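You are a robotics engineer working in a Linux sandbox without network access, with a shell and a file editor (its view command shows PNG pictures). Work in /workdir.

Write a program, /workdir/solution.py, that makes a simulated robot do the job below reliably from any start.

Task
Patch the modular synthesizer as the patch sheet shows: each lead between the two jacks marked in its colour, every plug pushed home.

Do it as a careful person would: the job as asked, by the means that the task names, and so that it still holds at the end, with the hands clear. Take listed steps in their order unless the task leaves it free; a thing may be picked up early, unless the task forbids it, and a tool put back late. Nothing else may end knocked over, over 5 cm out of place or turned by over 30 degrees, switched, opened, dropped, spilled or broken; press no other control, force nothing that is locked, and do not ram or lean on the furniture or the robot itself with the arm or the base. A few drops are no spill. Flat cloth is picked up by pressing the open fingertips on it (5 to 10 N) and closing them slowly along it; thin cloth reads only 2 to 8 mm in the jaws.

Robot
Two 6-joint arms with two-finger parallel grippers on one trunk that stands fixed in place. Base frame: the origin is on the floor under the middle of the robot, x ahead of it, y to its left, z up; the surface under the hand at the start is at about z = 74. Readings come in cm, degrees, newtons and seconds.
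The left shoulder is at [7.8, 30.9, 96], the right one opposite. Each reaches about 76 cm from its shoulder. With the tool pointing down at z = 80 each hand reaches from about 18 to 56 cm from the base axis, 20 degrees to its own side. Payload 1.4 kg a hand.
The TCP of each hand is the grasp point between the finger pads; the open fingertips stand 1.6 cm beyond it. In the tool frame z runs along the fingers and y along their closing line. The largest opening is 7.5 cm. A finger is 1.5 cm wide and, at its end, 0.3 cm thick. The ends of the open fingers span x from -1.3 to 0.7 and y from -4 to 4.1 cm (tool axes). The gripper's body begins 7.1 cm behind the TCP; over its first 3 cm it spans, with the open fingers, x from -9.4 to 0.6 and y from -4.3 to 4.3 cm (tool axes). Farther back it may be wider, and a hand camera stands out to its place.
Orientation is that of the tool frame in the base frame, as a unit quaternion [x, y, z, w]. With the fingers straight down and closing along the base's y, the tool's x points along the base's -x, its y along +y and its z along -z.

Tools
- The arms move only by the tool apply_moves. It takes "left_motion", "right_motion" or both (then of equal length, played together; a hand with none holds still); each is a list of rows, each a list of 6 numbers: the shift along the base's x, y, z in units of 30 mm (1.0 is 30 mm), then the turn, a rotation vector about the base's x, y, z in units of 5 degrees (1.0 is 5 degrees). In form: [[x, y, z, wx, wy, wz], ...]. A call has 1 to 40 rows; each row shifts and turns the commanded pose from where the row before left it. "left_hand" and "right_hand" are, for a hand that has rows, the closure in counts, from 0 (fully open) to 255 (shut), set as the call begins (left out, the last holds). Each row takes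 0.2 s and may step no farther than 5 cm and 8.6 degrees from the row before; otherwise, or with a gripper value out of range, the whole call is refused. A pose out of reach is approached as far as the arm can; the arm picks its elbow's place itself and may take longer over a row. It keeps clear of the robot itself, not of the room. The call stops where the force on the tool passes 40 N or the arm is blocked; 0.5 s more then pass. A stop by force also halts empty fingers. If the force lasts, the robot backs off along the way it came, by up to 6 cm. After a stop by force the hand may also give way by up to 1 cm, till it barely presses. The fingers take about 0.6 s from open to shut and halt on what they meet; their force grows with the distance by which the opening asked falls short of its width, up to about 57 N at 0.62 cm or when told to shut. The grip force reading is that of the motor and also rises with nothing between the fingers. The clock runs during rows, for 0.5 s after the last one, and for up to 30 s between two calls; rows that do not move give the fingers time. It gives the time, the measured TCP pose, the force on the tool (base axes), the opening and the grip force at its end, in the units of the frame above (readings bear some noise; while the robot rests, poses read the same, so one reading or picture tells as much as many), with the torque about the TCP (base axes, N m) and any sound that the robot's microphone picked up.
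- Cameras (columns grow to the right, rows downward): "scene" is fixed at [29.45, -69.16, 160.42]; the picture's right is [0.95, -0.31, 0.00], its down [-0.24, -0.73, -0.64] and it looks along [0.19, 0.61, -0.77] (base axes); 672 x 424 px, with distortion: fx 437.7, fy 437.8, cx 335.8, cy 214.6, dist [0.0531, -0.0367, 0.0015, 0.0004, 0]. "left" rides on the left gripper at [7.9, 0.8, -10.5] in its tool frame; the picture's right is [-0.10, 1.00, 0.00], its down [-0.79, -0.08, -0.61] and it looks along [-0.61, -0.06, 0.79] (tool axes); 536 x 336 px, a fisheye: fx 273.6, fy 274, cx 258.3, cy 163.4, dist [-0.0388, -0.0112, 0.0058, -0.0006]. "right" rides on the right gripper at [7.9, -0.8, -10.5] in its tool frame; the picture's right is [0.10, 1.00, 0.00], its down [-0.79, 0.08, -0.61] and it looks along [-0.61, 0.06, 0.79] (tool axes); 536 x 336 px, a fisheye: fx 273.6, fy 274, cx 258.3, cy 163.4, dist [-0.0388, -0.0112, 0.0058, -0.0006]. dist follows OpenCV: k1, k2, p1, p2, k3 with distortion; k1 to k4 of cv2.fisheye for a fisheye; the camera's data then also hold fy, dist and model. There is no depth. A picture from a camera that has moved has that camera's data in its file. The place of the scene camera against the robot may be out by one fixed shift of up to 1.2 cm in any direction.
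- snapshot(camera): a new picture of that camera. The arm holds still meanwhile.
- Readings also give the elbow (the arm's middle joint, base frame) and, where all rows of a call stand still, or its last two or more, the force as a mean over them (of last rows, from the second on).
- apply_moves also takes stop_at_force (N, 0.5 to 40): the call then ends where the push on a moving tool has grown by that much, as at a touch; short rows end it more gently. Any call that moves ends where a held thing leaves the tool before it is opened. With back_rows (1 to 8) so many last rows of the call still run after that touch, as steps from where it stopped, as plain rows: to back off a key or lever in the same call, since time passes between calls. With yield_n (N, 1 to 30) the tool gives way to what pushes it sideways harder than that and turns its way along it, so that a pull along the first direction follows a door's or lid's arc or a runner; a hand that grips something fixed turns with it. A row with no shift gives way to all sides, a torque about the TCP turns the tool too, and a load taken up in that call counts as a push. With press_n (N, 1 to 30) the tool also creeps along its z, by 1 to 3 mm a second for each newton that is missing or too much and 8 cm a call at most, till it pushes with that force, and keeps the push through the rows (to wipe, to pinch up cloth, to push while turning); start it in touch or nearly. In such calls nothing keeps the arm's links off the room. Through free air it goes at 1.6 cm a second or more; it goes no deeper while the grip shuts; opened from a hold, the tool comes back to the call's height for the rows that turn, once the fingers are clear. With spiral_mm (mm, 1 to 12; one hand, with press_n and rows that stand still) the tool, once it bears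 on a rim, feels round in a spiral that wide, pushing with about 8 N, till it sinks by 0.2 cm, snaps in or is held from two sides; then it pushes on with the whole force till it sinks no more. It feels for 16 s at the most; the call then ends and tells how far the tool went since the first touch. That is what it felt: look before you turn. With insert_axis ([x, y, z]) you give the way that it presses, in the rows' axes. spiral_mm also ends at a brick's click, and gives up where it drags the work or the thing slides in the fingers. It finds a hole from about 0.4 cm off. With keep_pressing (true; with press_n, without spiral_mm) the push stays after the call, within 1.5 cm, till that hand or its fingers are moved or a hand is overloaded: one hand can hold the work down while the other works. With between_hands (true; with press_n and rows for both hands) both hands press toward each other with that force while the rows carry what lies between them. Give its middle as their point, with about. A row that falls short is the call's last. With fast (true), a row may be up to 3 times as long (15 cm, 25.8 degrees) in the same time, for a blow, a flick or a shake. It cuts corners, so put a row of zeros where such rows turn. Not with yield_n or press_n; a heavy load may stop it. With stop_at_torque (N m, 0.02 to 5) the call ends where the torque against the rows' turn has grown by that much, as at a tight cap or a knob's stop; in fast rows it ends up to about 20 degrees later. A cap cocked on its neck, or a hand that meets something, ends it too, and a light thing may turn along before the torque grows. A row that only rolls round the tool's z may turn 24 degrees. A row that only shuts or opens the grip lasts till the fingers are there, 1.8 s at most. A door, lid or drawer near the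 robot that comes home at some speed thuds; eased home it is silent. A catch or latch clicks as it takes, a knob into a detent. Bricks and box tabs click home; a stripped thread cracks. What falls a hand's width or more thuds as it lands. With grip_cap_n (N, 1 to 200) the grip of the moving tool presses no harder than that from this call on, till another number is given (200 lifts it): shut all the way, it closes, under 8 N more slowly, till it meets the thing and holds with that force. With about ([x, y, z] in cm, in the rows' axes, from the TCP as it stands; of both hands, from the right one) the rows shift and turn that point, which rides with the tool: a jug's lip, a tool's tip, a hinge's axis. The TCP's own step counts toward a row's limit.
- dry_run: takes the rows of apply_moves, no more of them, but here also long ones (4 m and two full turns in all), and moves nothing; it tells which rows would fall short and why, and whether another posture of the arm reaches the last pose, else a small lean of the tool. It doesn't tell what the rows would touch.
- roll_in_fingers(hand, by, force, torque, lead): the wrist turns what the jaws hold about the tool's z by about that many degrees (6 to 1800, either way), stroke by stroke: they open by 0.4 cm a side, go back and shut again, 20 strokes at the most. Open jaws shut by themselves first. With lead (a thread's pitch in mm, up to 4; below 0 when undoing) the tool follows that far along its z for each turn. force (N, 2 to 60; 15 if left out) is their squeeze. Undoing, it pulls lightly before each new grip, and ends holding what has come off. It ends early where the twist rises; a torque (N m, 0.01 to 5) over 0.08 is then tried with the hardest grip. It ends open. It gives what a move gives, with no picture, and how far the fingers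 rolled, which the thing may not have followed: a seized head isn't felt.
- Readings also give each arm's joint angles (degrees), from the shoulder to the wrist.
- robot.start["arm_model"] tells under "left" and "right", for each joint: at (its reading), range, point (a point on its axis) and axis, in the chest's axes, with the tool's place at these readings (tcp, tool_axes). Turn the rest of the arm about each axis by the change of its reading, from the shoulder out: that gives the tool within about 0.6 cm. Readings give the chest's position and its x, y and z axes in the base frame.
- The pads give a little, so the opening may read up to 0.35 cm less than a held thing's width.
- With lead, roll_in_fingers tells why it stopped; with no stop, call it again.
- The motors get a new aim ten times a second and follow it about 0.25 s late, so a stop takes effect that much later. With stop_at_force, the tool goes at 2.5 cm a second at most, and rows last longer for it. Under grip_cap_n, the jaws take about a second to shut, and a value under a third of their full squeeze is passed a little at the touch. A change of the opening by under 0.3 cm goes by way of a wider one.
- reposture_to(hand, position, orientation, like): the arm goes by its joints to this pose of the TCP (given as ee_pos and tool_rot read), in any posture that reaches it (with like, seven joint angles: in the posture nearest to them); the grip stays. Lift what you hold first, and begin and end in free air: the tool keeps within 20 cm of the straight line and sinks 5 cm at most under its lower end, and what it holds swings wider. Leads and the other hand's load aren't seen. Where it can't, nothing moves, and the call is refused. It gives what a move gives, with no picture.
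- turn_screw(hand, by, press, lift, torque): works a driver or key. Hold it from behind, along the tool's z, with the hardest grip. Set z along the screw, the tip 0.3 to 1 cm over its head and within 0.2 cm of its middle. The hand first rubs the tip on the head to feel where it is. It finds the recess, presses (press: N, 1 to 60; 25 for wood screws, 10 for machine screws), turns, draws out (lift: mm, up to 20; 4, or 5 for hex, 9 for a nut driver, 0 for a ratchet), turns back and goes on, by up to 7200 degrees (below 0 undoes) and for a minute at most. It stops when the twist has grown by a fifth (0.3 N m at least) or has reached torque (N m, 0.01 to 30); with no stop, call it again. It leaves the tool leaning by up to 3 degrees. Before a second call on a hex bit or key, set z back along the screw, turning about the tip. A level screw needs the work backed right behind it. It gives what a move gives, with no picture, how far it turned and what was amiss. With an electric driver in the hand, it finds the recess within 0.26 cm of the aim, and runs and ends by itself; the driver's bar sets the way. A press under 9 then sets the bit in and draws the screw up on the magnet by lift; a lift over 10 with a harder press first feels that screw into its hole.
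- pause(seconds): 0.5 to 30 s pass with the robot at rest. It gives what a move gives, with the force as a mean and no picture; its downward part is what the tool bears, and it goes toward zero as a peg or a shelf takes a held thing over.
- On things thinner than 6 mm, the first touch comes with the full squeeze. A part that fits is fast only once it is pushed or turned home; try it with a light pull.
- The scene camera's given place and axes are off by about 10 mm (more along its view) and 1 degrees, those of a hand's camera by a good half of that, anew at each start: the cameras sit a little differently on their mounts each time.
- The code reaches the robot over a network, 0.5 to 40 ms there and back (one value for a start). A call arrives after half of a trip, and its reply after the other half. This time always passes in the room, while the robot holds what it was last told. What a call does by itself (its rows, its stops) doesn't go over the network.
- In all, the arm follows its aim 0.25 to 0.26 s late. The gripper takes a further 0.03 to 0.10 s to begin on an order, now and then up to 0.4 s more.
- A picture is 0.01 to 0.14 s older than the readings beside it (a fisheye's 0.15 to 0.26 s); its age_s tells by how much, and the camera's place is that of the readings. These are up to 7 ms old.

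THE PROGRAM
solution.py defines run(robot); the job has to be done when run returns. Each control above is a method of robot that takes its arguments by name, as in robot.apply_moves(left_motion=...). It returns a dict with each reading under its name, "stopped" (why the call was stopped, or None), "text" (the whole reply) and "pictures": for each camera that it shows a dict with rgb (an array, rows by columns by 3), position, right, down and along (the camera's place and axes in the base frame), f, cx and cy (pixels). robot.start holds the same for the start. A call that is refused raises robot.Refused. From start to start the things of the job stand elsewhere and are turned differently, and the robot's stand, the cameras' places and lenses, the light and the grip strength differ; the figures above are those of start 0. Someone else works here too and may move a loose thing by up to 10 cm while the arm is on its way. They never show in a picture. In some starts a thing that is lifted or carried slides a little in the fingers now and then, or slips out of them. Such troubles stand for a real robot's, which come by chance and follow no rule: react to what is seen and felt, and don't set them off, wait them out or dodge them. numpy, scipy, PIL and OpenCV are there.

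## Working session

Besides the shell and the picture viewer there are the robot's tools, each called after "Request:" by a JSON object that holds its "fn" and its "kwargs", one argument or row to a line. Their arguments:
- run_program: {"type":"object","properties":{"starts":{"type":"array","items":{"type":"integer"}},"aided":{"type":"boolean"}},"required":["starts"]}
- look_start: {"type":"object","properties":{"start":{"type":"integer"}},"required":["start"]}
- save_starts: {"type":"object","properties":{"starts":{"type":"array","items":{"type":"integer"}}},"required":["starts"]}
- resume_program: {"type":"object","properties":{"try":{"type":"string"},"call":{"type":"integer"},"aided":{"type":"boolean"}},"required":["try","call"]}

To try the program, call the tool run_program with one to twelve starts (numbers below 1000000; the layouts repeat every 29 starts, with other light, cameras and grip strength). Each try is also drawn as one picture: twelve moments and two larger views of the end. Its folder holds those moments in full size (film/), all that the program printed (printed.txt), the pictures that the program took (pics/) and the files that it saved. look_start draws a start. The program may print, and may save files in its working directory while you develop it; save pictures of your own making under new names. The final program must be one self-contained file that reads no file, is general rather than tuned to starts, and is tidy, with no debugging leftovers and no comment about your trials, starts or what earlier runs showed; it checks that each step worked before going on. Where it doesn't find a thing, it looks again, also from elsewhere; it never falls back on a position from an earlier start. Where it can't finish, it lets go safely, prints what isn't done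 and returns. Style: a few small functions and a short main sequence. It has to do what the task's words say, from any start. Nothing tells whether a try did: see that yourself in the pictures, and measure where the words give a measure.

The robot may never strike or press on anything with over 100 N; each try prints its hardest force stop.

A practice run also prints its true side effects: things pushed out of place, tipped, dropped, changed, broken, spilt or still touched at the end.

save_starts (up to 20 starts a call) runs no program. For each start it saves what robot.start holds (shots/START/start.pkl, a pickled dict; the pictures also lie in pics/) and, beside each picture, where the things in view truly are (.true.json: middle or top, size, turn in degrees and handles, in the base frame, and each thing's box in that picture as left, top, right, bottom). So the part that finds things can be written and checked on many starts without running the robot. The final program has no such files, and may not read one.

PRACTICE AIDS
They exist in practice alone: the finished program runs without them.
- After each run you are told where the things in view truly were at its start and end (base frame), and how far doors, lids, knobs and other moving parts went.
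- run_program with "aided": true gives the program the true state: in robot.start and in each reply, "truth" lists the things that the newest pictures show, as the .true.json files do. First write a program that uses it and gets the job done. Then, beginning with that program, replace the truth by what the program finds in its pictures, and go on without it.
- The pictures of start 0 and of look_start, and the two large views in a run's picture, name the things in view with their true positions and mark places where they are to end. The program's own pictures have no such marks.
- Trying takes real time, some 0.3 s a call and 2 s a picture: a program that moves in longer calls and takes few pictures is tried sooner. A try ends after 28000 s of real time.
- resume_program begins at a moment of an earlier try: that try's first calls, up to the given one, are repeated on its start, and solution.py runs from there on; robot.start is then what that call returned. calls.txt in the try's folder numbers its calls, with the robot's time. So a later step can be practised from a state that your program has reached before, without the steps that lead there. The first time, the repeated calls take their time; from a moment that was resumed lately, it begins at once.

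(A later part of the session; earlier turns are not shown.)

```bash
cd /workdir && wc -l src/*.py && cat build.py ed.py
```

```text
  140 src/1_geometry.py
  205 src/2_vision.py
  112 src/3_plugs.py
  159 src/4_arm.py
  131 src/5_bench.py
  173 src/6_fetch.py
  264 src/7_job.py
   54 src/dbg.py
 1238 total
"""build.py [dev|final|extra.py] [run_dir call]"""
import glob,sys
src=''.join(open(f).read() for f in sorted(glob.glob('/workdir/src/[0-9]*.py')))
mode=sys.argv[1] if len(sys.argv)>1 else 'dev'
dbg=open('/workdir/src/dbg.py').read()
open('/workdir/core.py','w').write(src+dbg)
if len(sys.argv)>2: dbg=dbg.replace("REPLAY = eval(_os.environ.get('REPLAY', 'None'))","REPLAY = ('/workdir/%s', %s)"%(sys.argv[2],sys.argv[3]))
if mode=='final': open('/workdir/solution.py','w').write(''.join(l for l in src.splitlines(True) if not l.rstrip().endswith('#DBG')).rstrip()+'\n')
elif mode=='dev': open('/workdir/solution.py','w').write(src+dbg)
else: open('/workdir/solution.py','w').write(src+open(mode).read()+dbg)
G,V,P,A,B,F,J=['/workdir/src/'+n for n in ('1_geometry.py','2_vision.py','3_plugs.py','4_arm.py','5_bench.py','6_fetch.py','7_job.py')]
def sub(f,a,b):
    s=open(f).read(); assert s.count(a)==1,(f,a,s.count(a)); open(f,'w').write(s.replace(a,b))
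def func(f,name,new):
    """replace a top-level function (or method) by new text"""
    import re
    s=open(f).read(); m=re.search(r'^( *)def %s\('%name,s,re.M); ind=m[1]
    e=re.compile(r'^ {0,%d}\S'%len(ind),re.M).search(s,m.end()+1); end=e.start() if e else len(s)
    old=s[m.start():end]; tail=old[len(old.rstrip('\n')):]
    open(f,'w').write(s[:m.start()]+(new.strip('\n')+tail if new else '')+s[end:])
```

```bash
cd /workdir && cat src/1_geometry.py src/2_vision.py
```

```text
"""Patch a modular synthesizer as its patch sheet shows. Lengths are in cm, angles in degrees.

Poses are 4 x 4 frames. A board (the panel or the sheet) has x along its rows of jacks, y up its
slope and z out of its face. A plug has its origin in the middle of the barrel's rear face, x toward
the tip and z toward the hand.
"""
from contextlib import suppress
from itertools import product

import cv2
import numpy as np
from numpy.linalg import inv, norm
from scipy.ndimage import map_coordinates
from scipy.spatial.transform import Rotation

# The instrument
JACKS = np.array([((column - 5.5) * 2.9, y, 0) for y, columns in
                  ((0, (0, 2, 3, 4, 6, 7, 10, 11)), (4.6, (0, 1, 2, 5, 6, 8, 9, 11))) for column in columns])
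KNOBS = np.array([((module - 2.5) * 5.8, 11.9, 0) for module in range(6)])
SCREWS = np.array([(x + side, y, 0) for x in KNOBS[:, 0] for side in (-2, 2) for y in (-2, 16.8)])
PANEL_SLOPE, PANEL_HEIGHT, CASE_HALF_WIDTH = 35, 80.0, 18.8
SHEET_SLOPE, SHEET_HEIGHT, SHEET_SCALE = 60, 83.5, np.array([1.12, 0.97, 1])
TABLE, MAT, MAT_EDGE = 74.0, 74.9, 21

# The leads: a plug's radius, how far its boot, coloured barrel and tip reach along it, how deep the tip goes in,
# and how far a loop stands out from its jacks
RADIUS, BOOT, BARREL, TIP, HOME, LOOP = 0.7, -1.2, 3.05, 6.6, 3.1, 24
HUES = {"red": (3, 11), "orange": (24, 10), "yellow": (52, 15),
        "green": (122, 32), "blue": (221, 22), "purple": (288, 28)}

# The arms: which readings are real joints, by how much friction makes each trail its aim, and N m per radian
JOINTS = [0, 1, 3, 4, 5, 6]
DRAG = np.array([0.3, 1.15, 0.85, 0.65, 0.55, 0.6])
STIFFNESS = np.array([80, 80, 80, 15, 12, 10])

# The plate that the arms stand on
PLATE_EDGE, PLATE_TOP = 16, 86


class Trouble(Exception):
    """A step did not work."""


class Stopped(Trouble):
    """An arm did not get to the end of its move."""


class Lost(Trouble):
    """A plug is nowhere to be seen."""


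# ---------------------------------------------------------------- frames

def frame(rotation, origin=(0, 0, 0)):
    pose = np.eye(4)
    pose[:3, :3], pose[:3, 3] = rotation, origin
    return pose


def shift(x, y, z):
    return frame(np.eye(3), (x, y, z))


def turn(x, y, z):
    """The frame turned by a rotation vector."""
    return frame(cv2.Rodrigues(np.radians([x, y, z]))[0])


def rotation_vector(pose):
    return Rotation.from_matrix(pose[:3, :3]).as_rotvec(degrees=True)


def apply(pose, points):
    return np.asarray(points, float) @ pose[:3, :3].T + pose[:3, 3]


def tool_at(point, pitch, yaw=0):
    """The tool at a point, its fingers leaning forward from straight down by the pitch."""
    return shift(*point) @ turn(0, 0, yaw) @ turn(0, 180 - pitch, 0)


def board_at(point, slope, yaw):
    return shift(*point) @ turn(0, 0, yaw - 90) @ turn(slope, 0, 0)


def at_height(pose, z):
    return shift(0, 0, z - pose[2, 3]) @ pose


def distance(pose, other):
    return norm((pose - other)[:3, 3])


def heading(direction):
    return np.degrees(np.arctan2(direction[1], direction[0]))


def ramp(value, start, end):
    return np.clip((value - start) / (end - start), 0, 1)


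def nudge(change):
    """The frame for three shifts and three turns."""
    return shift(*change[:3]) @ turn(*change[3:])


def difference(pose, expected):
    """The three shifts and three turns that lead from an expected pose to a pose."""
    between = inv(expected) @ pose
    return np.r_[between[:3, 3], rotation_vector(between)]


def straight(start, end, count):
    """Poses in even steps from one pose to another."""
    return [start @ nudge(step / count * difference(end, start)) for step in range(1, count + 1)]


def spread(*deviations):
    """The covariance of quantities with these standard deviations."""
    return np.diag(np.square(deviations))


def linearise(function, at):
    value = function(at)
    return value, np.transpose([(function(at + step) - value) * 1000 for step in np.eye(len(at)) / 1000])


def adjust(pose, misfit, expected, doubt):
    """Make a pose's misfit least, heedless of outliers, given where it is expected and with what covariance.

    Gives the pose and its covariance.
    """
    for _ in range(5):
        miss, slope = linearise(lambda change: misfit(pose @ nudge(change)), np.zeros(6))
        weighted = slope.T / (1 + miss ** 2)
        covariance = inv(weighted @ slope + inv(doubt))
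        pose = pose @ nudge(-covariance @ (weighted @ miss + inv(doubt) @ difference(pose, expected)))
    return pose, covariance


# ---------------------------------------------------------------- pictures

class View:
    """A picture from a hand's fisheye camera, with the camera's pose."""

    def __init__(self, picture, pose):
        self.rgb = np.asarray(picture["rgb"], np.float32)
        self.pose = pose
        self.focal = np.array([picture["f"], picture["fy"]])
        self.centre = np.array([picture["cx"], picture["cy"]])
        self.lens = np.r_[np.asarray(picture["dist"])[::-1], 1]

    @property
    def eye(self):
        return self.pose[:3, 3]

    def project(self, points):
        local = (points - self.eye) @ self.pose[:3, :3]
        off = np.hypot(local[..., 0], local[..., 1]) + 1e-9
        angle = np.arctan2(off, local[..., 2])
        scale = angle * np.polyval(self.lens, angle ** 2) / off
        return local[..., :2] * scale[..., None] * self.focal + self.centre

    def rays(self, pixels):
        flat = (np.asarray(pixels, float) - self.centre) / self.focal
        angle = off = norm(flat, axis=-1, keepdims=True) + 1e-9
        for _ in range(8):
            angle = off / np.polyval(self.lens, angle ** 2)
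        return np.concatenate([flat / off * np.sin(angle), np.cos(angle)], -1) @ self.pose[:3, :3].T

    def gaps(self, points, edges, normals):
        """By how many pixels points lie outside their edges."""
        return ((self.project(points) - edges) * normals).sum(1)

    def rectify(self, board, step, margin=0):
        """The picture redrawn on the plane of a board."""
        pixels = self.project(apply(board, board_grid(step, margin))).astype(np.float32)
        return cv2.remap(self.rgb, pixels, None, cv2.INTER_CUBIC)

    def tint(self, colour, slack=0):
        """How surely (0 to 1) each pixel has a lead's hue, give or take the slack. Wood is as warm as some, but paler."""
        hue, saturation, value = cv2.split(cv2.cvtColor(self.rgb, cv2.COLOR_RGB2HSV))
        middle, width = HUES[colour]
        off = np.abs((hue - middle + 180) % 360 - 180) - slack
        least = np.interp(hue, [0, 12, 27, 60, 80, 330, 360], [0.5, 0.55, 0.68, 0.4, 0.27, 0.27, 0.5])
        return (ramp(off, width + 2, width - 2) * ramp(saturation, least - 0.04, least + 0.04)
                * ramp(saturation * value, 12, 24)).astype(np.float32)


def sample(image, pixels):
    if image.ndim == 3:
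        return np.stack([sample(channel, pixels) for channel in cv2.split(image)], -1)
    return map_coordinates(image, [pixels[..., 1], pixels[..., 0]], order=1)


def peak_offset(before, at, after):
    return np.clip(0.5 * (before - after) / np.minimum(before - 2 * at + after, -1e-9), -1, 1)


def find_edges(image, pixels, normals, reach, tint=None):
    """The steepest fall (in a colour picture: change) along each normal, and its size.

    With a tint, an edge counts for more where the tint ends at it.
    """
    steps = np.arange(-reach - 0.75, reach + 0.8, 0.25)
    profile = sample(image, pixels[:, None] + steps[:, None] * normals[:, None])
    fall = profile[:, :-6] - profile[:, 6:]
    fall = cv2.GaussianBlur(norm(fall, axis=-1) if image.ndim == 3 else fall, (0, 1), 2)
    favour = 1
    if tint is not None:
        inner, outer = (sample(tint, pixels[:, None] + (steps[3:-3, None] + side) * normals[:, None]) for side in (-2, 2.5))
        favour = (0.3 + inner) * (1.25 - outer)
    peaks = fall >= cv2.dilate(fall, np.ones((1, 3)))
    best = np.clip((fall * favour * peaks).argmax(1), 1, fall.shape[1] - 2)
    before, at, after = (fall[np.arange(len(best)), best + k] for k in (-1, 0, 1))
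    found = steps[best + 3] + 0.25 * peak_offset(before, at, after)
    return pixels + found[:, None] * normals, np.where((at >= before) & (at >= after), at, 0)


def normals_of(tangents):
    return np.c_[tangents[:, 1], -tangents[:, 0]] / (norm(tangents, axis=1, keepdims=True) + 1e-12)


# ---------------------------------------------------------------- the camera on the hand

def finger_outline():
    """Points on the outline of the open fingers, and the outline's direction at them (tool axes)."""
    z = np.linspace(-3.5, 1.3, 16)
    back = np.c_[np.full(16, 0.7), 3.75 + np.interp(z, [-4, -2, 0, 1.6], [1.97, 1.09, 0.52, 0.29]), z]
    end = np.linspace((0.7, 3.97, 1.6), (0.7, 3.82, 1.6), 5)
    sole = np.linspace((0.45, 3.75, 1.6), (0, 3.75, 1.6), 4)
    z = np.linspace(1.3, -2, 14)
    front = np.c_[np.interp(z, [-2, 0, 1.6], [-3, -1.8, -0.41]), np.full(14, 3.75), z]
    parts = [(part * (1, side, 1), side) for side in (-1, 1) for part in (back, end, sole, front)]
    return (np.vstack([part for part, _ in parts]),
            np.vstack([-side * np.gradient(part, axis=0) for part, side in parts]))


def fit_mount(pictures, nominal):
    """The camera's true pose on the hand, from the open fingers in its pictures; None if unclear."""
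    view = View(pictures[0], nominal)
    darkness = 255 - np.max([np.mean(picture["rgb"], axis=2) for picture in pictures], axis=0).astype(np.float32)
    points, along = finger_outline()
    normals = normals_of(view.project(points + 0.01 * along) - view.project(points))
    shifts = np.mgrid[-1.5:1.6:0.15, -1.5:1.6:0.15, -1.5:1.6:0.15].reshape(3, -1).T
    pixels, soft = view.project(points + shifts[:, None]), cv2.GaussianBlur(darkness, (0, 0), 1)
    contrast = sample(soft, pixels - 1.5 * normals) - sample(soft, pixels + 1.5 * normals)
    hand = shift(*shifts[np.sqrt(np.maximum(contrast, 0)).sum(1).argmax()])
    for reach in (4, 2.5, 2):
        edges, contrast = find_edges(darkness, view.project(apply(hand, points)), normals, reach)
        hand, _ = adjust(hand, lambda pose: 2 * ramp(contrast, 2, 10) * view.gaps(apply(pose, points), edges, normals),
                         np.eye(4), spread(2, 2, 2, 0.3, 0.3, 0.3))
    good = (contrast > 9) & (np.abs(view.gaps(apply(hand, points), edges, normals)) < 0.8)
    dbg("mount", hand[:3, 3], rotation_vector(hand), good.reshape(2, -1).mean(1))  #DBG
    return inv(hand) @ nominal if good.reshape(2, -1).mean(1).min() > 0.7 else None


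# ---------------------------------------------------------------- the panel and the sheet

def board_grid(step, margin=0):
    x, y = np.meshgrid(np.arange(-21 - margin, 21.001 + margin, step), np.arange(-4 - margin, 19.001 + margin, step))
    return np.stack([x, y, 0 * x], -1)


class Board:
    """A flat face known by its marks: groups of (places, half the size of a mark, its discs' radius and brightness)."""

    def __init__(self, slope, height, *groups):
        self.slope, self.height = slope, height
        image = np.zeros(board_grid(0.05).shape[:2], np.float32)
        for places, _, discs in groups:
            for (x, y, _), (radius, brightness) in product(places, discs):
                cv2.circle(image, (round((x + 21) * 320), round((y + 4) * 320)), round(radius * 320), brightness, -1, shift=4)
        self.looks = {step: cv2.GaussianBlur(image, (0, 0), np.hypot(1.8, 6 * step))[::round(step * 20), ::round(step * 20)]
                      for step in (0.05, 0.1)}
        self.marks = np.vstack([np.c_[places[:, :2].round(1), np.full(len(places), half)] for places, half, _ in groups])

    @staticmethod
    def patch(image, mark, step, margin=0):
        x, y, half = mark
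        left, top, size = round((x + 21 - half) / step), round((y + 4 - half) / step), round(2 * (half + margin) / step) + 1
        return image[top:top + size, left:left + size]

    def match(self, view, pose, step, reach):
        """For each mark, how well its look matches at each shift within the reach."""
        image = view.rectify(pose, step, reach).min(2)
        return [cv2.matchTemplate(self.patch(image, mark, step, reach), self.patch(self.looks[step], mark, step),
                                  cv2.TM_CCOEFF_NORMED) for mark in self.marks]

    def fit(self, view, expected, reach):
        """Refine a pose that is off by up to the reach. Gives how many marks fit, the pose and its covariance."""
        votes = sum(cv2.dilate(np.maximum(score - 0.5, 0), np.ones((7, 7))) for score in self.match(view, expected, 0.1, reach))
        y, x = np.unravel_index(cv2.GaussianBlur(votes, (0, 0), 2).argmax(), votes.shape)
        board = expected @ shift(x * 0.1 - reach, y * 0.1 - reach, 0)
        for step, reach, scale in ((0.1, 0.8, 3), (0.1, 0.5, 1), (0.05, 0.25, 0.3)):
            points, seen = [], []
            for (u, v, _), score in zip(self.marks, self.match(view, board, step, reach)):
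                y, x = np.unravel_index(score.argmax(), score.shape)
                if score[y, x] > 0.7 and 0 < min(x, y) and max(x, y) < len(score) - 1:
                    points.append((u, v, 0))
                    seen.append((u + (x + peak_offset(*score[y, x - 1:x + 2])) * step - reach,
                                 v + (y + peak_offset(*score[y - 1:y + 2, x])) * step - reach, 0))
            if len(points) < 8:
                return 0, board, None
            pixels = view.project(apply(board, seen))
            board, doubt = adjust(board, lambda pose: (view.project(apply(pose, points)) - pixels).ravel() / scale,
                                  expected, spread(5, 5, 5, 6, 6, 6))
        return int((norm(view.project(apply(board, points)) - pixels, axis=1) < 0.7).sum()), board, doubt

    def search(self, view):
        """Find the board anywhere on the table by its jacks, and fit it."""
        spots = np.zeros(view.rgb.shape[:2], np.float32)
        for size in (9, 11, 13, 17, 21, 27):
            padded = np.pad(view.rgb.min(2), size // 2, mode="edge")
            pattern = cv2.resize(self.patch(self.looks[0.05], self.marks[0], 0.05), (size, size), interpolation=cv2.INTER_AREA)
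            spots = np.maximum(spots, cv2.matchTemplate(padded, pattern, cv2.TM_CCOEFF_NORMED))
        spots = cv2.GaussianBlur(cv2.dilate(ramp(spots, 0.55, 0.8), np.ones((5, 5))), (0, 0), 2)
        places = np.mgrid[20:95:0.8, -50:60:0.8, self.height:self.height + 1].reshape(3, -1).T
        guesses = []
        for yaw in range(-32, 33, 4):
            offsets = apply(board_at((0, 0, 0), self.slope, yaw), self.marks[:len(JACKS)] * (1, 1, 0))
            score = sample(spots, view.project(places[:, None] + offsets)).sum(1)
            guesses.append((score.max(), board_at(places[score.argmax()], self.slope, yaw)))
        guesses.sort(key=lambda guess: -guess[0])
        return max((self.fit(view, pose, 3) for _, pose in guesses[:4]), key=lambda fit: fit[0])


PANEL = Board(PANEL_SLOPE, PANEL_HEIGHT, (JACKS, 1.1, [(0.85, 1), (0.4, -0.2)]), (SCREWS, 0.5, [(0.22, 1)]))
SHEET = Board(SHEET_SLOPE, SHEET_HEIGHT, (JACKS * SHEET_SCALE, 1.2, [(0.7, -1)]), (KNOBS * SHEET_SCALE, 1.9, [(1.3, -1)]))


def read_sheet(view):
    """The two jacks that the sheet marks in each colour; None unless every jack on it is plain to see."""
    count, sheet, _ = SHEET.search(view)
    ring = np.array([(np.cos(angle), np.sin(angle), 0) for angle in np.arange(0, 6.2, np.pi / 6)])
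    around, inside = (sample(view.rgb, view.project(apply(sheet, (JACKS * SHEET_SCALE)[:, None] + radius * ring))) for radius in (1.4, 0.35))
    paper = np.percentile(around, 75, axis=(0, 1)) + 1
    hue, saturation, value = cv2.cvtColor(np.float32([inside.mean(1) / paper]), cv2.COLOR_RGB2HSV)[0].T
    dbg("sheet", count, sheet[:3, 3], paper, hue.round(), saturation * value, np.median(around / paper, axis=(1, 2)))  #DBG
    if count < 12 or np.median(around / paper, axis=(1, 2)).min() < 0.6:
        return None
    marked = {}
    for jack in np.flatnonzero(saturation * value > 0.2):
        marked.setdefault(min(HUES, key=lambda colour: abs((hue[jack] - HUES[colour][0] + 180) % 360 - 180)), []).append(jack)
    return marked if marked and all(len(jacks) == 2 for jacks in marked.values()) else None
```

```bash
cd /workdir && cat src/3_plugs.py src/4_arm.py
```

```text
# ---------------------------------------------------------------- the plugs

SURE, LIKELY = 0.8, 0.62  # scores of a spotted plug


def lying(plug):
    return shift(*plug[:3, 3]) @ turn(0, 0, heading(plug[:, 0]))


def plug_pattern(angle, step):
    """Weights that add up to 1 on a barrel lying at this heading, and to less on any other shape."""
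    x, y = np.meshgrid(*[np.arange(-3, 3.001, step)] * 2)
    along, across = apply(turn(0, 0, -angle), np.stack([x, y, 0 * x], -1)).transpose(2, 0, 1)[:2]
    across = np.abs(across)
    parts = ((1.0, (np.abs(along) < 1.4) & (across < 0.55)), (0.3, (np.abs(along + 2.3) < 0.5) & (across < 0.2)),
             (-1.0, (np.abs(along) < 2.4) & (np.abs(across - 1.3) < 0.3)), (-0.6, (np.abs(along - 2.5) < 0.5) & (across < 0.8)))
    return sum(weight * part / part.sum() for weight, part in parts).astype(np.float32) / 1.3


def spot_plugs(view, colour, panel, step=0.15):
    """The score and pose of the plugs of a colour that lie flat in a view, off the synthesizer."""
    x, y = np.meshgrid(np.arange(-30, 22, step) + panel[0, 3], np.arange(-32, 32, step) + view.eye[1])
    places = np.stack([x, y, 0 * x + MAT + RADIUS], -1)
    flat = cv2.remap(view.tint(colour), view.project(places).astype(np.float32), None, cv2.INTER_LINEAR)
    eye, ends = apply(inv(panel), view.eye), apply(inv(panel), places)
    crossing = eye + (ends - eye) * (eye[2] / (eye[2] - ends[..., 2:]))
    hidden = (np.abs(crossing[..., 0]) < CASE_HALF_WIDTH + 0.5) & (crossing[..., 1] > -3)
    angles = np.arange(-180, 180, 10)
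    scores = np.array([cv2.filter2D(flat, -1, plug_pattern(angle, step)) for angle in angles])
    best, plugs = scores.max(0) * ~hidden * (np.abs(ends[..., 0]) < 56), []
    while best.max() > 0.5 and len(plugs) < 6:
        row, column = np.unravel_index(best.argmax(), best.shape)
        middle = places[row, column]
        plug = shift(*middle) @ turn(0, 0, angles[scores[:, row, column].argmax()]) @ shift(-BARREL / 2, 0, 0)
        drop = (MAT - TABLE) * ramp(abs(ends[row, column, 0]), MAT_EDGE + 0.8, MAT_EDGE - 0.4)
        grounded = shift(*drop * (middle - view.eye) / (view.eye - middle)[2]) @ plug
        share, fitted, _ = fit_plug(view, colour, [grounded], spread(0.7, 0.7, 0.05, 0.5, 0.5, 8), 0.5)
        plugs.append((0.3 * best.max() + 0.7 * share, lying(fitted) if share > 0.6 else grounded))
        dbg("spot", colour, best.max(), share, places[row, column], heading(plug[:, 0]))  #DBG
        cv2.line(best, *(np.int32((apply(plug, (x, 0, 0)) - places[0, 0])[:2] / step).tolist() for x in (-1.5, 4.5)), 0, round(2.4 / step))
    return plugs


def barrel_outline(view, plug):
    """Points of the barrel (plug axes) that make its outline in a view, and the outline's direction."""
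    eye = apply(inv(plug), view.eye)
    facing, limb = np.arctan2(eye[2], eye[1]), np.arccos(min(RADIUS / norm(eye[1:]), 1))
    rear = 2 * np.pi - limb if eye[0] < 0 else -limb
    parts = [np.linspace(start, end, count + 2)[1:-1] for start, end, count in (
        ((0, -limb), (BARREL, -limb), 9), ((BARREL, -limb), (BARREL, limb), 13),
        ((BARREL, limb), (0, limb), 9), ((0, limb), (0, rear), 15))]
    parts = [np.c_[x, RADIUS * np.cos(facing + angle), RADIUS * np.sin(facing + angle)] for x, angle in map(np.transpose, parts)]
    return np.vstack(parts), np.vstack([np.gradient(part, axis=0) for part in parts])


def centre_plug(view, tint, plug, reach):
    """Shift a plug across the line of sight, by up to the reach, onto the best patch of its colour."""
    outline = view.project(apply(plug, barrel_outline(view, plug)[0]))
    middle = apply(plug, (BARREL / 2, 0, 0))
    pixel, size = view.project(middle), view.focal[0] / norm(middle - view.eye)
    half, reach = int(np.abs(outline - pixel).max() + 0.6 * size), int(reach * size) + 1
    inside = cv2.fillConvexPoly(np.zeros((2 * half + 1,) * 2, np.uint8), cv2.convexHull(np.int32(outline - pixel + half + 0.5)), 1)
    gap = cv2.distanceTransform(1 - inside, cv2.DIST_L2, 3)
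    around = (gap > 1) & (gap < 0.4 * size)
    patch = cv2.getRectSubPix(tint, (2 * (half + reach) + 1,) * 2, pixel.tolist())
    score = cv2.matchTemplate(patch, np.float32(inside / inside.sum() - around / around.sum()), cv2.TM_CCORR)
    score -= 0.1 * ((np.indices(score.shape) - reach) ** 2).sum(0) / reach ** 2
    found = pixel + np.array(np.unravel_index(score.argmax(), score.shape))[::-1] - reach
    return shift(*view.eye + view.rays(found) * norm(middle - view.eye) - middle) @ plug, score.max()


def behind_fingers(view, points, tool, opening):
    """Which points the fingers hide in a view."""
    rays = points[:, None] + np.linspace(0, 0.5, 40)[:, None] * (view.eye - points[:, None])
    x, y, z = np.moveaxis(apply(inv(tool), rays), -1, 0)
    within = np.abs(np.abs(y) - opening / 2 - 0.3) < 0.3 + 0.15 * ramp(norm(rays - points[:, None], axis=2), 0, 1)
    return (within & (x < 0.85) & (z < 1.75) & (z < x + 2.2)).any(1)


def fit_plug(view, colour, guesses, doubt, reach, arm=None):
    """Fit a plug's pose to its outline. Gives the share of the outline that fits, the pose and its covariance.

    The first guess is the likeliest. Blur changes the outline's size, so that counts fully only close by, in an arm's fingers.
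    """
    image, tint, expected = view.rgb - 0.7 * view.rgb.mean(2, keepdims=True), view.tint(colour, slack=4), guesses[0]
    fits = [centre_plug(view, tint, guess, reach) for guess in guesses]
    plug, score = fits[np.argmax([score - 0.005 * norm(difference(guess, expected)) for (_, score), guess in zip(fits, guesses)])]

    def gaps(pose):
        pixels = view.gaps(apply(pose, points), edges, normals)
        return pixels if arm else pixels - 0.9 * np.average(pixels, weights=weight ** 2 + 1e-6)

    for reach in (4, 3, 2, 1.5):
        points, along = barrel_outline(view, plug)
        pixels = view.project(apply(plug, points))
        normals = normals_of(view.project(apply(plug, points + 0.01 * along)) - pixels)
        normals *= np.sign(((pixels - pixels.mean(0)) * normals).sum())
        edges, contrast = find_edges(image, pixels, normals, reach, tint)
        boot = view.project(apply(plug, np.linspace((-0.3, 0, 0), (BOOT - 0.5, 0, 0), 12)))
        size = view.focal[0] / norm(plug[:3, 3] - view.eye)
        free = (points[:, 0] > 0) | (norm(pixels[:, None] - boot, axis=2).min(1) > 0.45 * size)
        if arm:
            free &= ~behind_fingers(view, apply(plug, points), arm.pose, arm.width)
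        length = ramp(norm(view.project(apply(plug, points + along)) - pixels, axis=1), 0, 2) * free
        weight = ramp(contrast, 2, 8) * np.sqrt(length) * 4 / reach
        plug, covariance = adjust(plug, lambda pose: weight * gaps(pose), expected, doubt)
    good = (contrast > 5) & (np.abs(gaps(plug)) < 1.2)
    view.fit = (view.project(apply(plug, points)), edges, weight, gaps(plug), score)  #DBG
    return length[good].sum() / (length.sum() + 1) * (score > 0.2), plug, covariance


# ---------------------------------------------------------------- the arms

class Arm:
    """One arm, steered by its joints so that their friction can be allowed for.

    Its errors are an offset of each joint's reading and a shift of its base. The sight of the panel tells them.
    """

    def __init__(self, robot, side):
        self.robot, self.side, start = robot, side, robot.start
        model, chest = start["arm_model"][side], frame(np.transpose(start["chest axes"]), start["chest position"])
        self.zero, self.limits, points, axes = (np.array(model[key], float)[JOINTS] for key in ("at", "range", "point", "axis"))
        self.points, self.axes = apply(chest, points), axes / norm(axes, axis=1, keepdims=True) @ chest[:3, :3].T
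        self.home = chest @ frame(Rotation.from_matrix(np.transpose(model["tool_axes"])).as_matrix(), model["tcp"])
        self.outward = 1 if side == "left" else -1
        self.errors, self.doubt = np.zeros(9), spread(2, 1.5, 1.5, 2.5, 3.5, 2.5, 1.5, 1.5, 0.6)
        self.read(start)
        self.aim, self.drag, self.bias = self.joints, DRAG, np.zeros(6)
        self.snapped, self.picked_at = False, None
        self.pictures = [start["pictures"][side]]
        axes = Rotation.from_matrix(np.transpose([self.pictures[0][key] for key in ("right", "down", "along")]))
        self.mount = inv(self.pose) @ frame(axes.as_matrix(), self.pictures[0]["position"])

    @property
    def pose(self):
        return self.chain(self.joints, self.errors)[0]

    def read(self, reply):
        self.joints, self.width = np.array(reply[self.side + "_joint angles"], float)[JOINTS], reply[self.side + "_width"]
        self.force = np.array(reply[self.side + "_wrist_force"])  #DBG

    def chain(self, joints, errors=np.zeros(9)):
        """The tool's pose, and the joints' axes and a point on each, at these readings."""
        link, axes, points = shift(*errors[6:]), [], []
        for axis, point, angle in zip(self.axes, self.points, np.radians(joints + errors[:6] - self.zero)):
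            axes.append(link[:3, :3] @ axis)
            points.append(apply(link, point))
            rotation = cv2.Rodrigues(axis * angle)[0]
            link = link @ frame(rotation, point - rotation @ point)
        return link @ self.home, np.array(axes), np.array(points)

    def correct(self, pose, doubt):
        """Learn the errors from where the tool is seen to be (a Kalman filter). False if that is not credible."""
        errors, prior = self.errors, self.doubt + spread(*[0.12] * 6, 0.02, 0.02, 0.02)
        for _ in range(3):
            miss, slope = linearise(lambda errors: difference(self.chain(self.joints, errors)[0], pose), errors)
            miss = miss + slope @ (self.errors - errors)
            trust = inv(slope @ prior @ slope.T + doubt + spread(0.1, 0.1, 0.1, 0.3, 0.3, 0.3))
            errors = self.errors - prior @ slope.T @ trust @ miss
        dbg("  errors", self.side, errors, "miss", miss, "chi", miss @ trust @ miss)  #DBG
        if miss @ trust @ miss > 60:
            return False
        self.errors, self.doubt = errors, prior - prior @ slope.T @ trust @ slope @ prior
        return True

    def solve(self, pose, margin=1.5):
        """The joint readings that come nearest to a pose."""
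        joints = np.array([heading(pose[:3, 3] - self.points[0]) * self.axes[0, 2], 30, 70, 40, 90, 0])
        for _ in range(30):
            tool, axes, points = self.chain(joints, self.errors)
            miss = np.r_[pose[:3, 3] - tool[:3, 3], 20 * np.radians(rotation_vector(pose @ inv(tool)))]
            if norm(miss) < 0.003:
                break
            jacobian = np.c_[np.cross(axes, tool[:3, 3] - points), 20 * axes].T
            step = np.degrees(np.linalg.solve(jacobian.T @ jacobian + np.eye(6), jacobian.T @ miss))
            joints = self.within(joints + step * min(1, 25 / np.abs(step).max()), margin)
        return joints

    def within(self, joints, margin=0.5):
        return np.clip(joints, self.limits[:, 0] + margin, self.limits[:, 1] - margin)

    def reaches(self, *poses, margin=5):
        return all(norm(difference(self.chain(self.solve(pose, margin), self.errors)[0], pose)) < 0.05 for pose in poses)

    def rows(self, start, end, pace):
        """Rows that turn the joints evenly from one aim to another, by at most the pace (cm) each."""
        count = 1
        while True:
            poses = [self.chain(joints)[0] for joints in np.linspace(start, end, count + 1)]
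            rows = np.array([np.r_[(after - before)[:3, 3] / 3, rotation_vector(after @ inv(before)) / 5]
                             for before, after in zip(poses, poses[1:])])
            excess = max(norm(rows[:, :3], axis=1).max(), norm(rows[:, 3:], axis=1).max()) * 3 / pace
            if excess <= 1:
                return rows.tolist()
            count = int(np.ceil(count * excess))

    def send(self, rows, aim, opening=None):
        """Play rows that end at an aim, and let the arm come to rest."""
        hand = {} if opening is None else {self.side + "_hand": int(np.clip(round(255 - opening * 34.2), 0, 255))}
        rows = rows + [[0] * 6] * 2
        for first in range(0, len(rows), 40):
            reply = self.robot.apply_moves(**{self.side + "_motion": rows[first:first + 40]}, **hand)
            self.read(reply)
            self.snapped |= "snap" in reply["text"]
            if reply["stopped"] or "out of reach" in reply["text"]:
                self.aim = self.joints
                raise Stopped(f"the {self.side} arm stopped short")
        self.aim = aim

    def aim_at(self, *aims, pace=1.5):
        aims = [self.aim, *map(self.within, aims)]
        self.send([row for start, end in zip(aims, aims[1:]) for row in self.rows(start, end, pace)], aims[-1])

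    def renew_aim(self):
        """Give the aim outright, since a stop leaves it only roughly known. For free air."""
        pose = self.chain(self.aim)[0]
        self.read(self.robot.reposture_to(hand=self.side, position=pose[:3, 3].tolist(),
                                          orientation=Rotation.from_matrix(pose[:3, :3]).as_quat().tolist()))

    def move(self, *poses, pace=3.5, opening=None, touch=None):
        """Go through the poses, aiming each joint beyond its goal by as much as it will trail.

        A move that may end in a touch goes its last leg at that pace. The others teach how much the joints trail.
        """
        rows, aim, goal = [], self.aim, self.joints
        for pose in poses:
            start, goal = goal, self.solve(pose)
            way = np.sign(goal - start) * (np.abs(goal - start) > 0.06)
            lag = np.where(way == 0, aim - start, self.bias + way * self.drag)
            if np.abs(start + lag - aim).max() > 0.2:
                rows, aim = rows + self.rows(aim, self.within(start + lag), 4.5), self.within(start + lag)
            rows, aim = rows + self.rows(aim, self.within(goal + lag), pose is poses[-1] and touch or pace), self.within(goal + lag)
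        self.send(rows, aim, opening)
        if not touch:
            surprise = np.clip(goal - self.joints, -0.5, 0.5) * (np.abs(goal - start) > 0.3) / max(pace - 1.5, 1)
            self.bias, self.drag = self.bias + 0.2 * surprise, self.drag + 0.1 * way * surprise
        dbg("  move", self.side, len(rows), self.pose[:3, 3], "err", (self.pose - poses[-1])[:3, 3], rotation_vector(self.pose @ inv(poses[-1])), "dq", goal - start, "qerr", self.joints - goal, "F", self.force, "w", self.width, step=(self.side, pace, goal - start, aim - self.joints, self.joints - goal, touch))  #DBG

    def trim(self, point, line):
        """Bring a point of the tool onto the x axis of a frame by two wrist joints, which do not stick as the others do."""
        for _ in range(5):
            tool, axes, points = self.chain(self.joints, self.errors)
            miss = apply(inv(line) @ tool, point)[1:]
            dbg("  trim", miss, (self.aim - self.joints)[3:5])  #DBG
            if norm(miss) < 0.08:
                return
            step = np.zeros(6)
            step[3:5] = -np.degrees(np.linalg.solve((np.cross(axes, apply(tool, point) - points)[3:5] @ line[:3, 1:3]).T, miss))
            slack = np.maximum(0.6 * self.drag - np.sign(step) * (self.aim - self.joints - self.bias), 0)
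            self.aim_at(self.aim + (np.abs(step) > 0.1) * (np.clip(step, -3, 3) + np.sign(step) * slack))

    def spring(self, joints, point, force):
        """By how much the joints give when the tool bears a force at a point."""
        _, axes, points = self.chain(joints, self.errors)
        return np.degrees(np.cross(axes, (point - points) / 100) @ force / STIFFNESS)

    def press(self, pose, point, force):
        """Aim as far beyond a pose as makes a force at a point."""
        goal = self.solve(pose)
        self.aim_at(goal + self.bias + self.drag * np.clip(2 * (goal - self.joints), -1, 1) + self.spring(goal, point, force))

    def grip(self, opening):
        self.send([[0] * 6] * 2, self.aim, opening)

    def holds_plug(self, by_barrel=True):
        return (1.0 if by_barrel else 0.3) < self.width < 1.6

    def snapshot(self):
        return self.robot.snapshot(camera=self.side)["pictures"][self.side]
```

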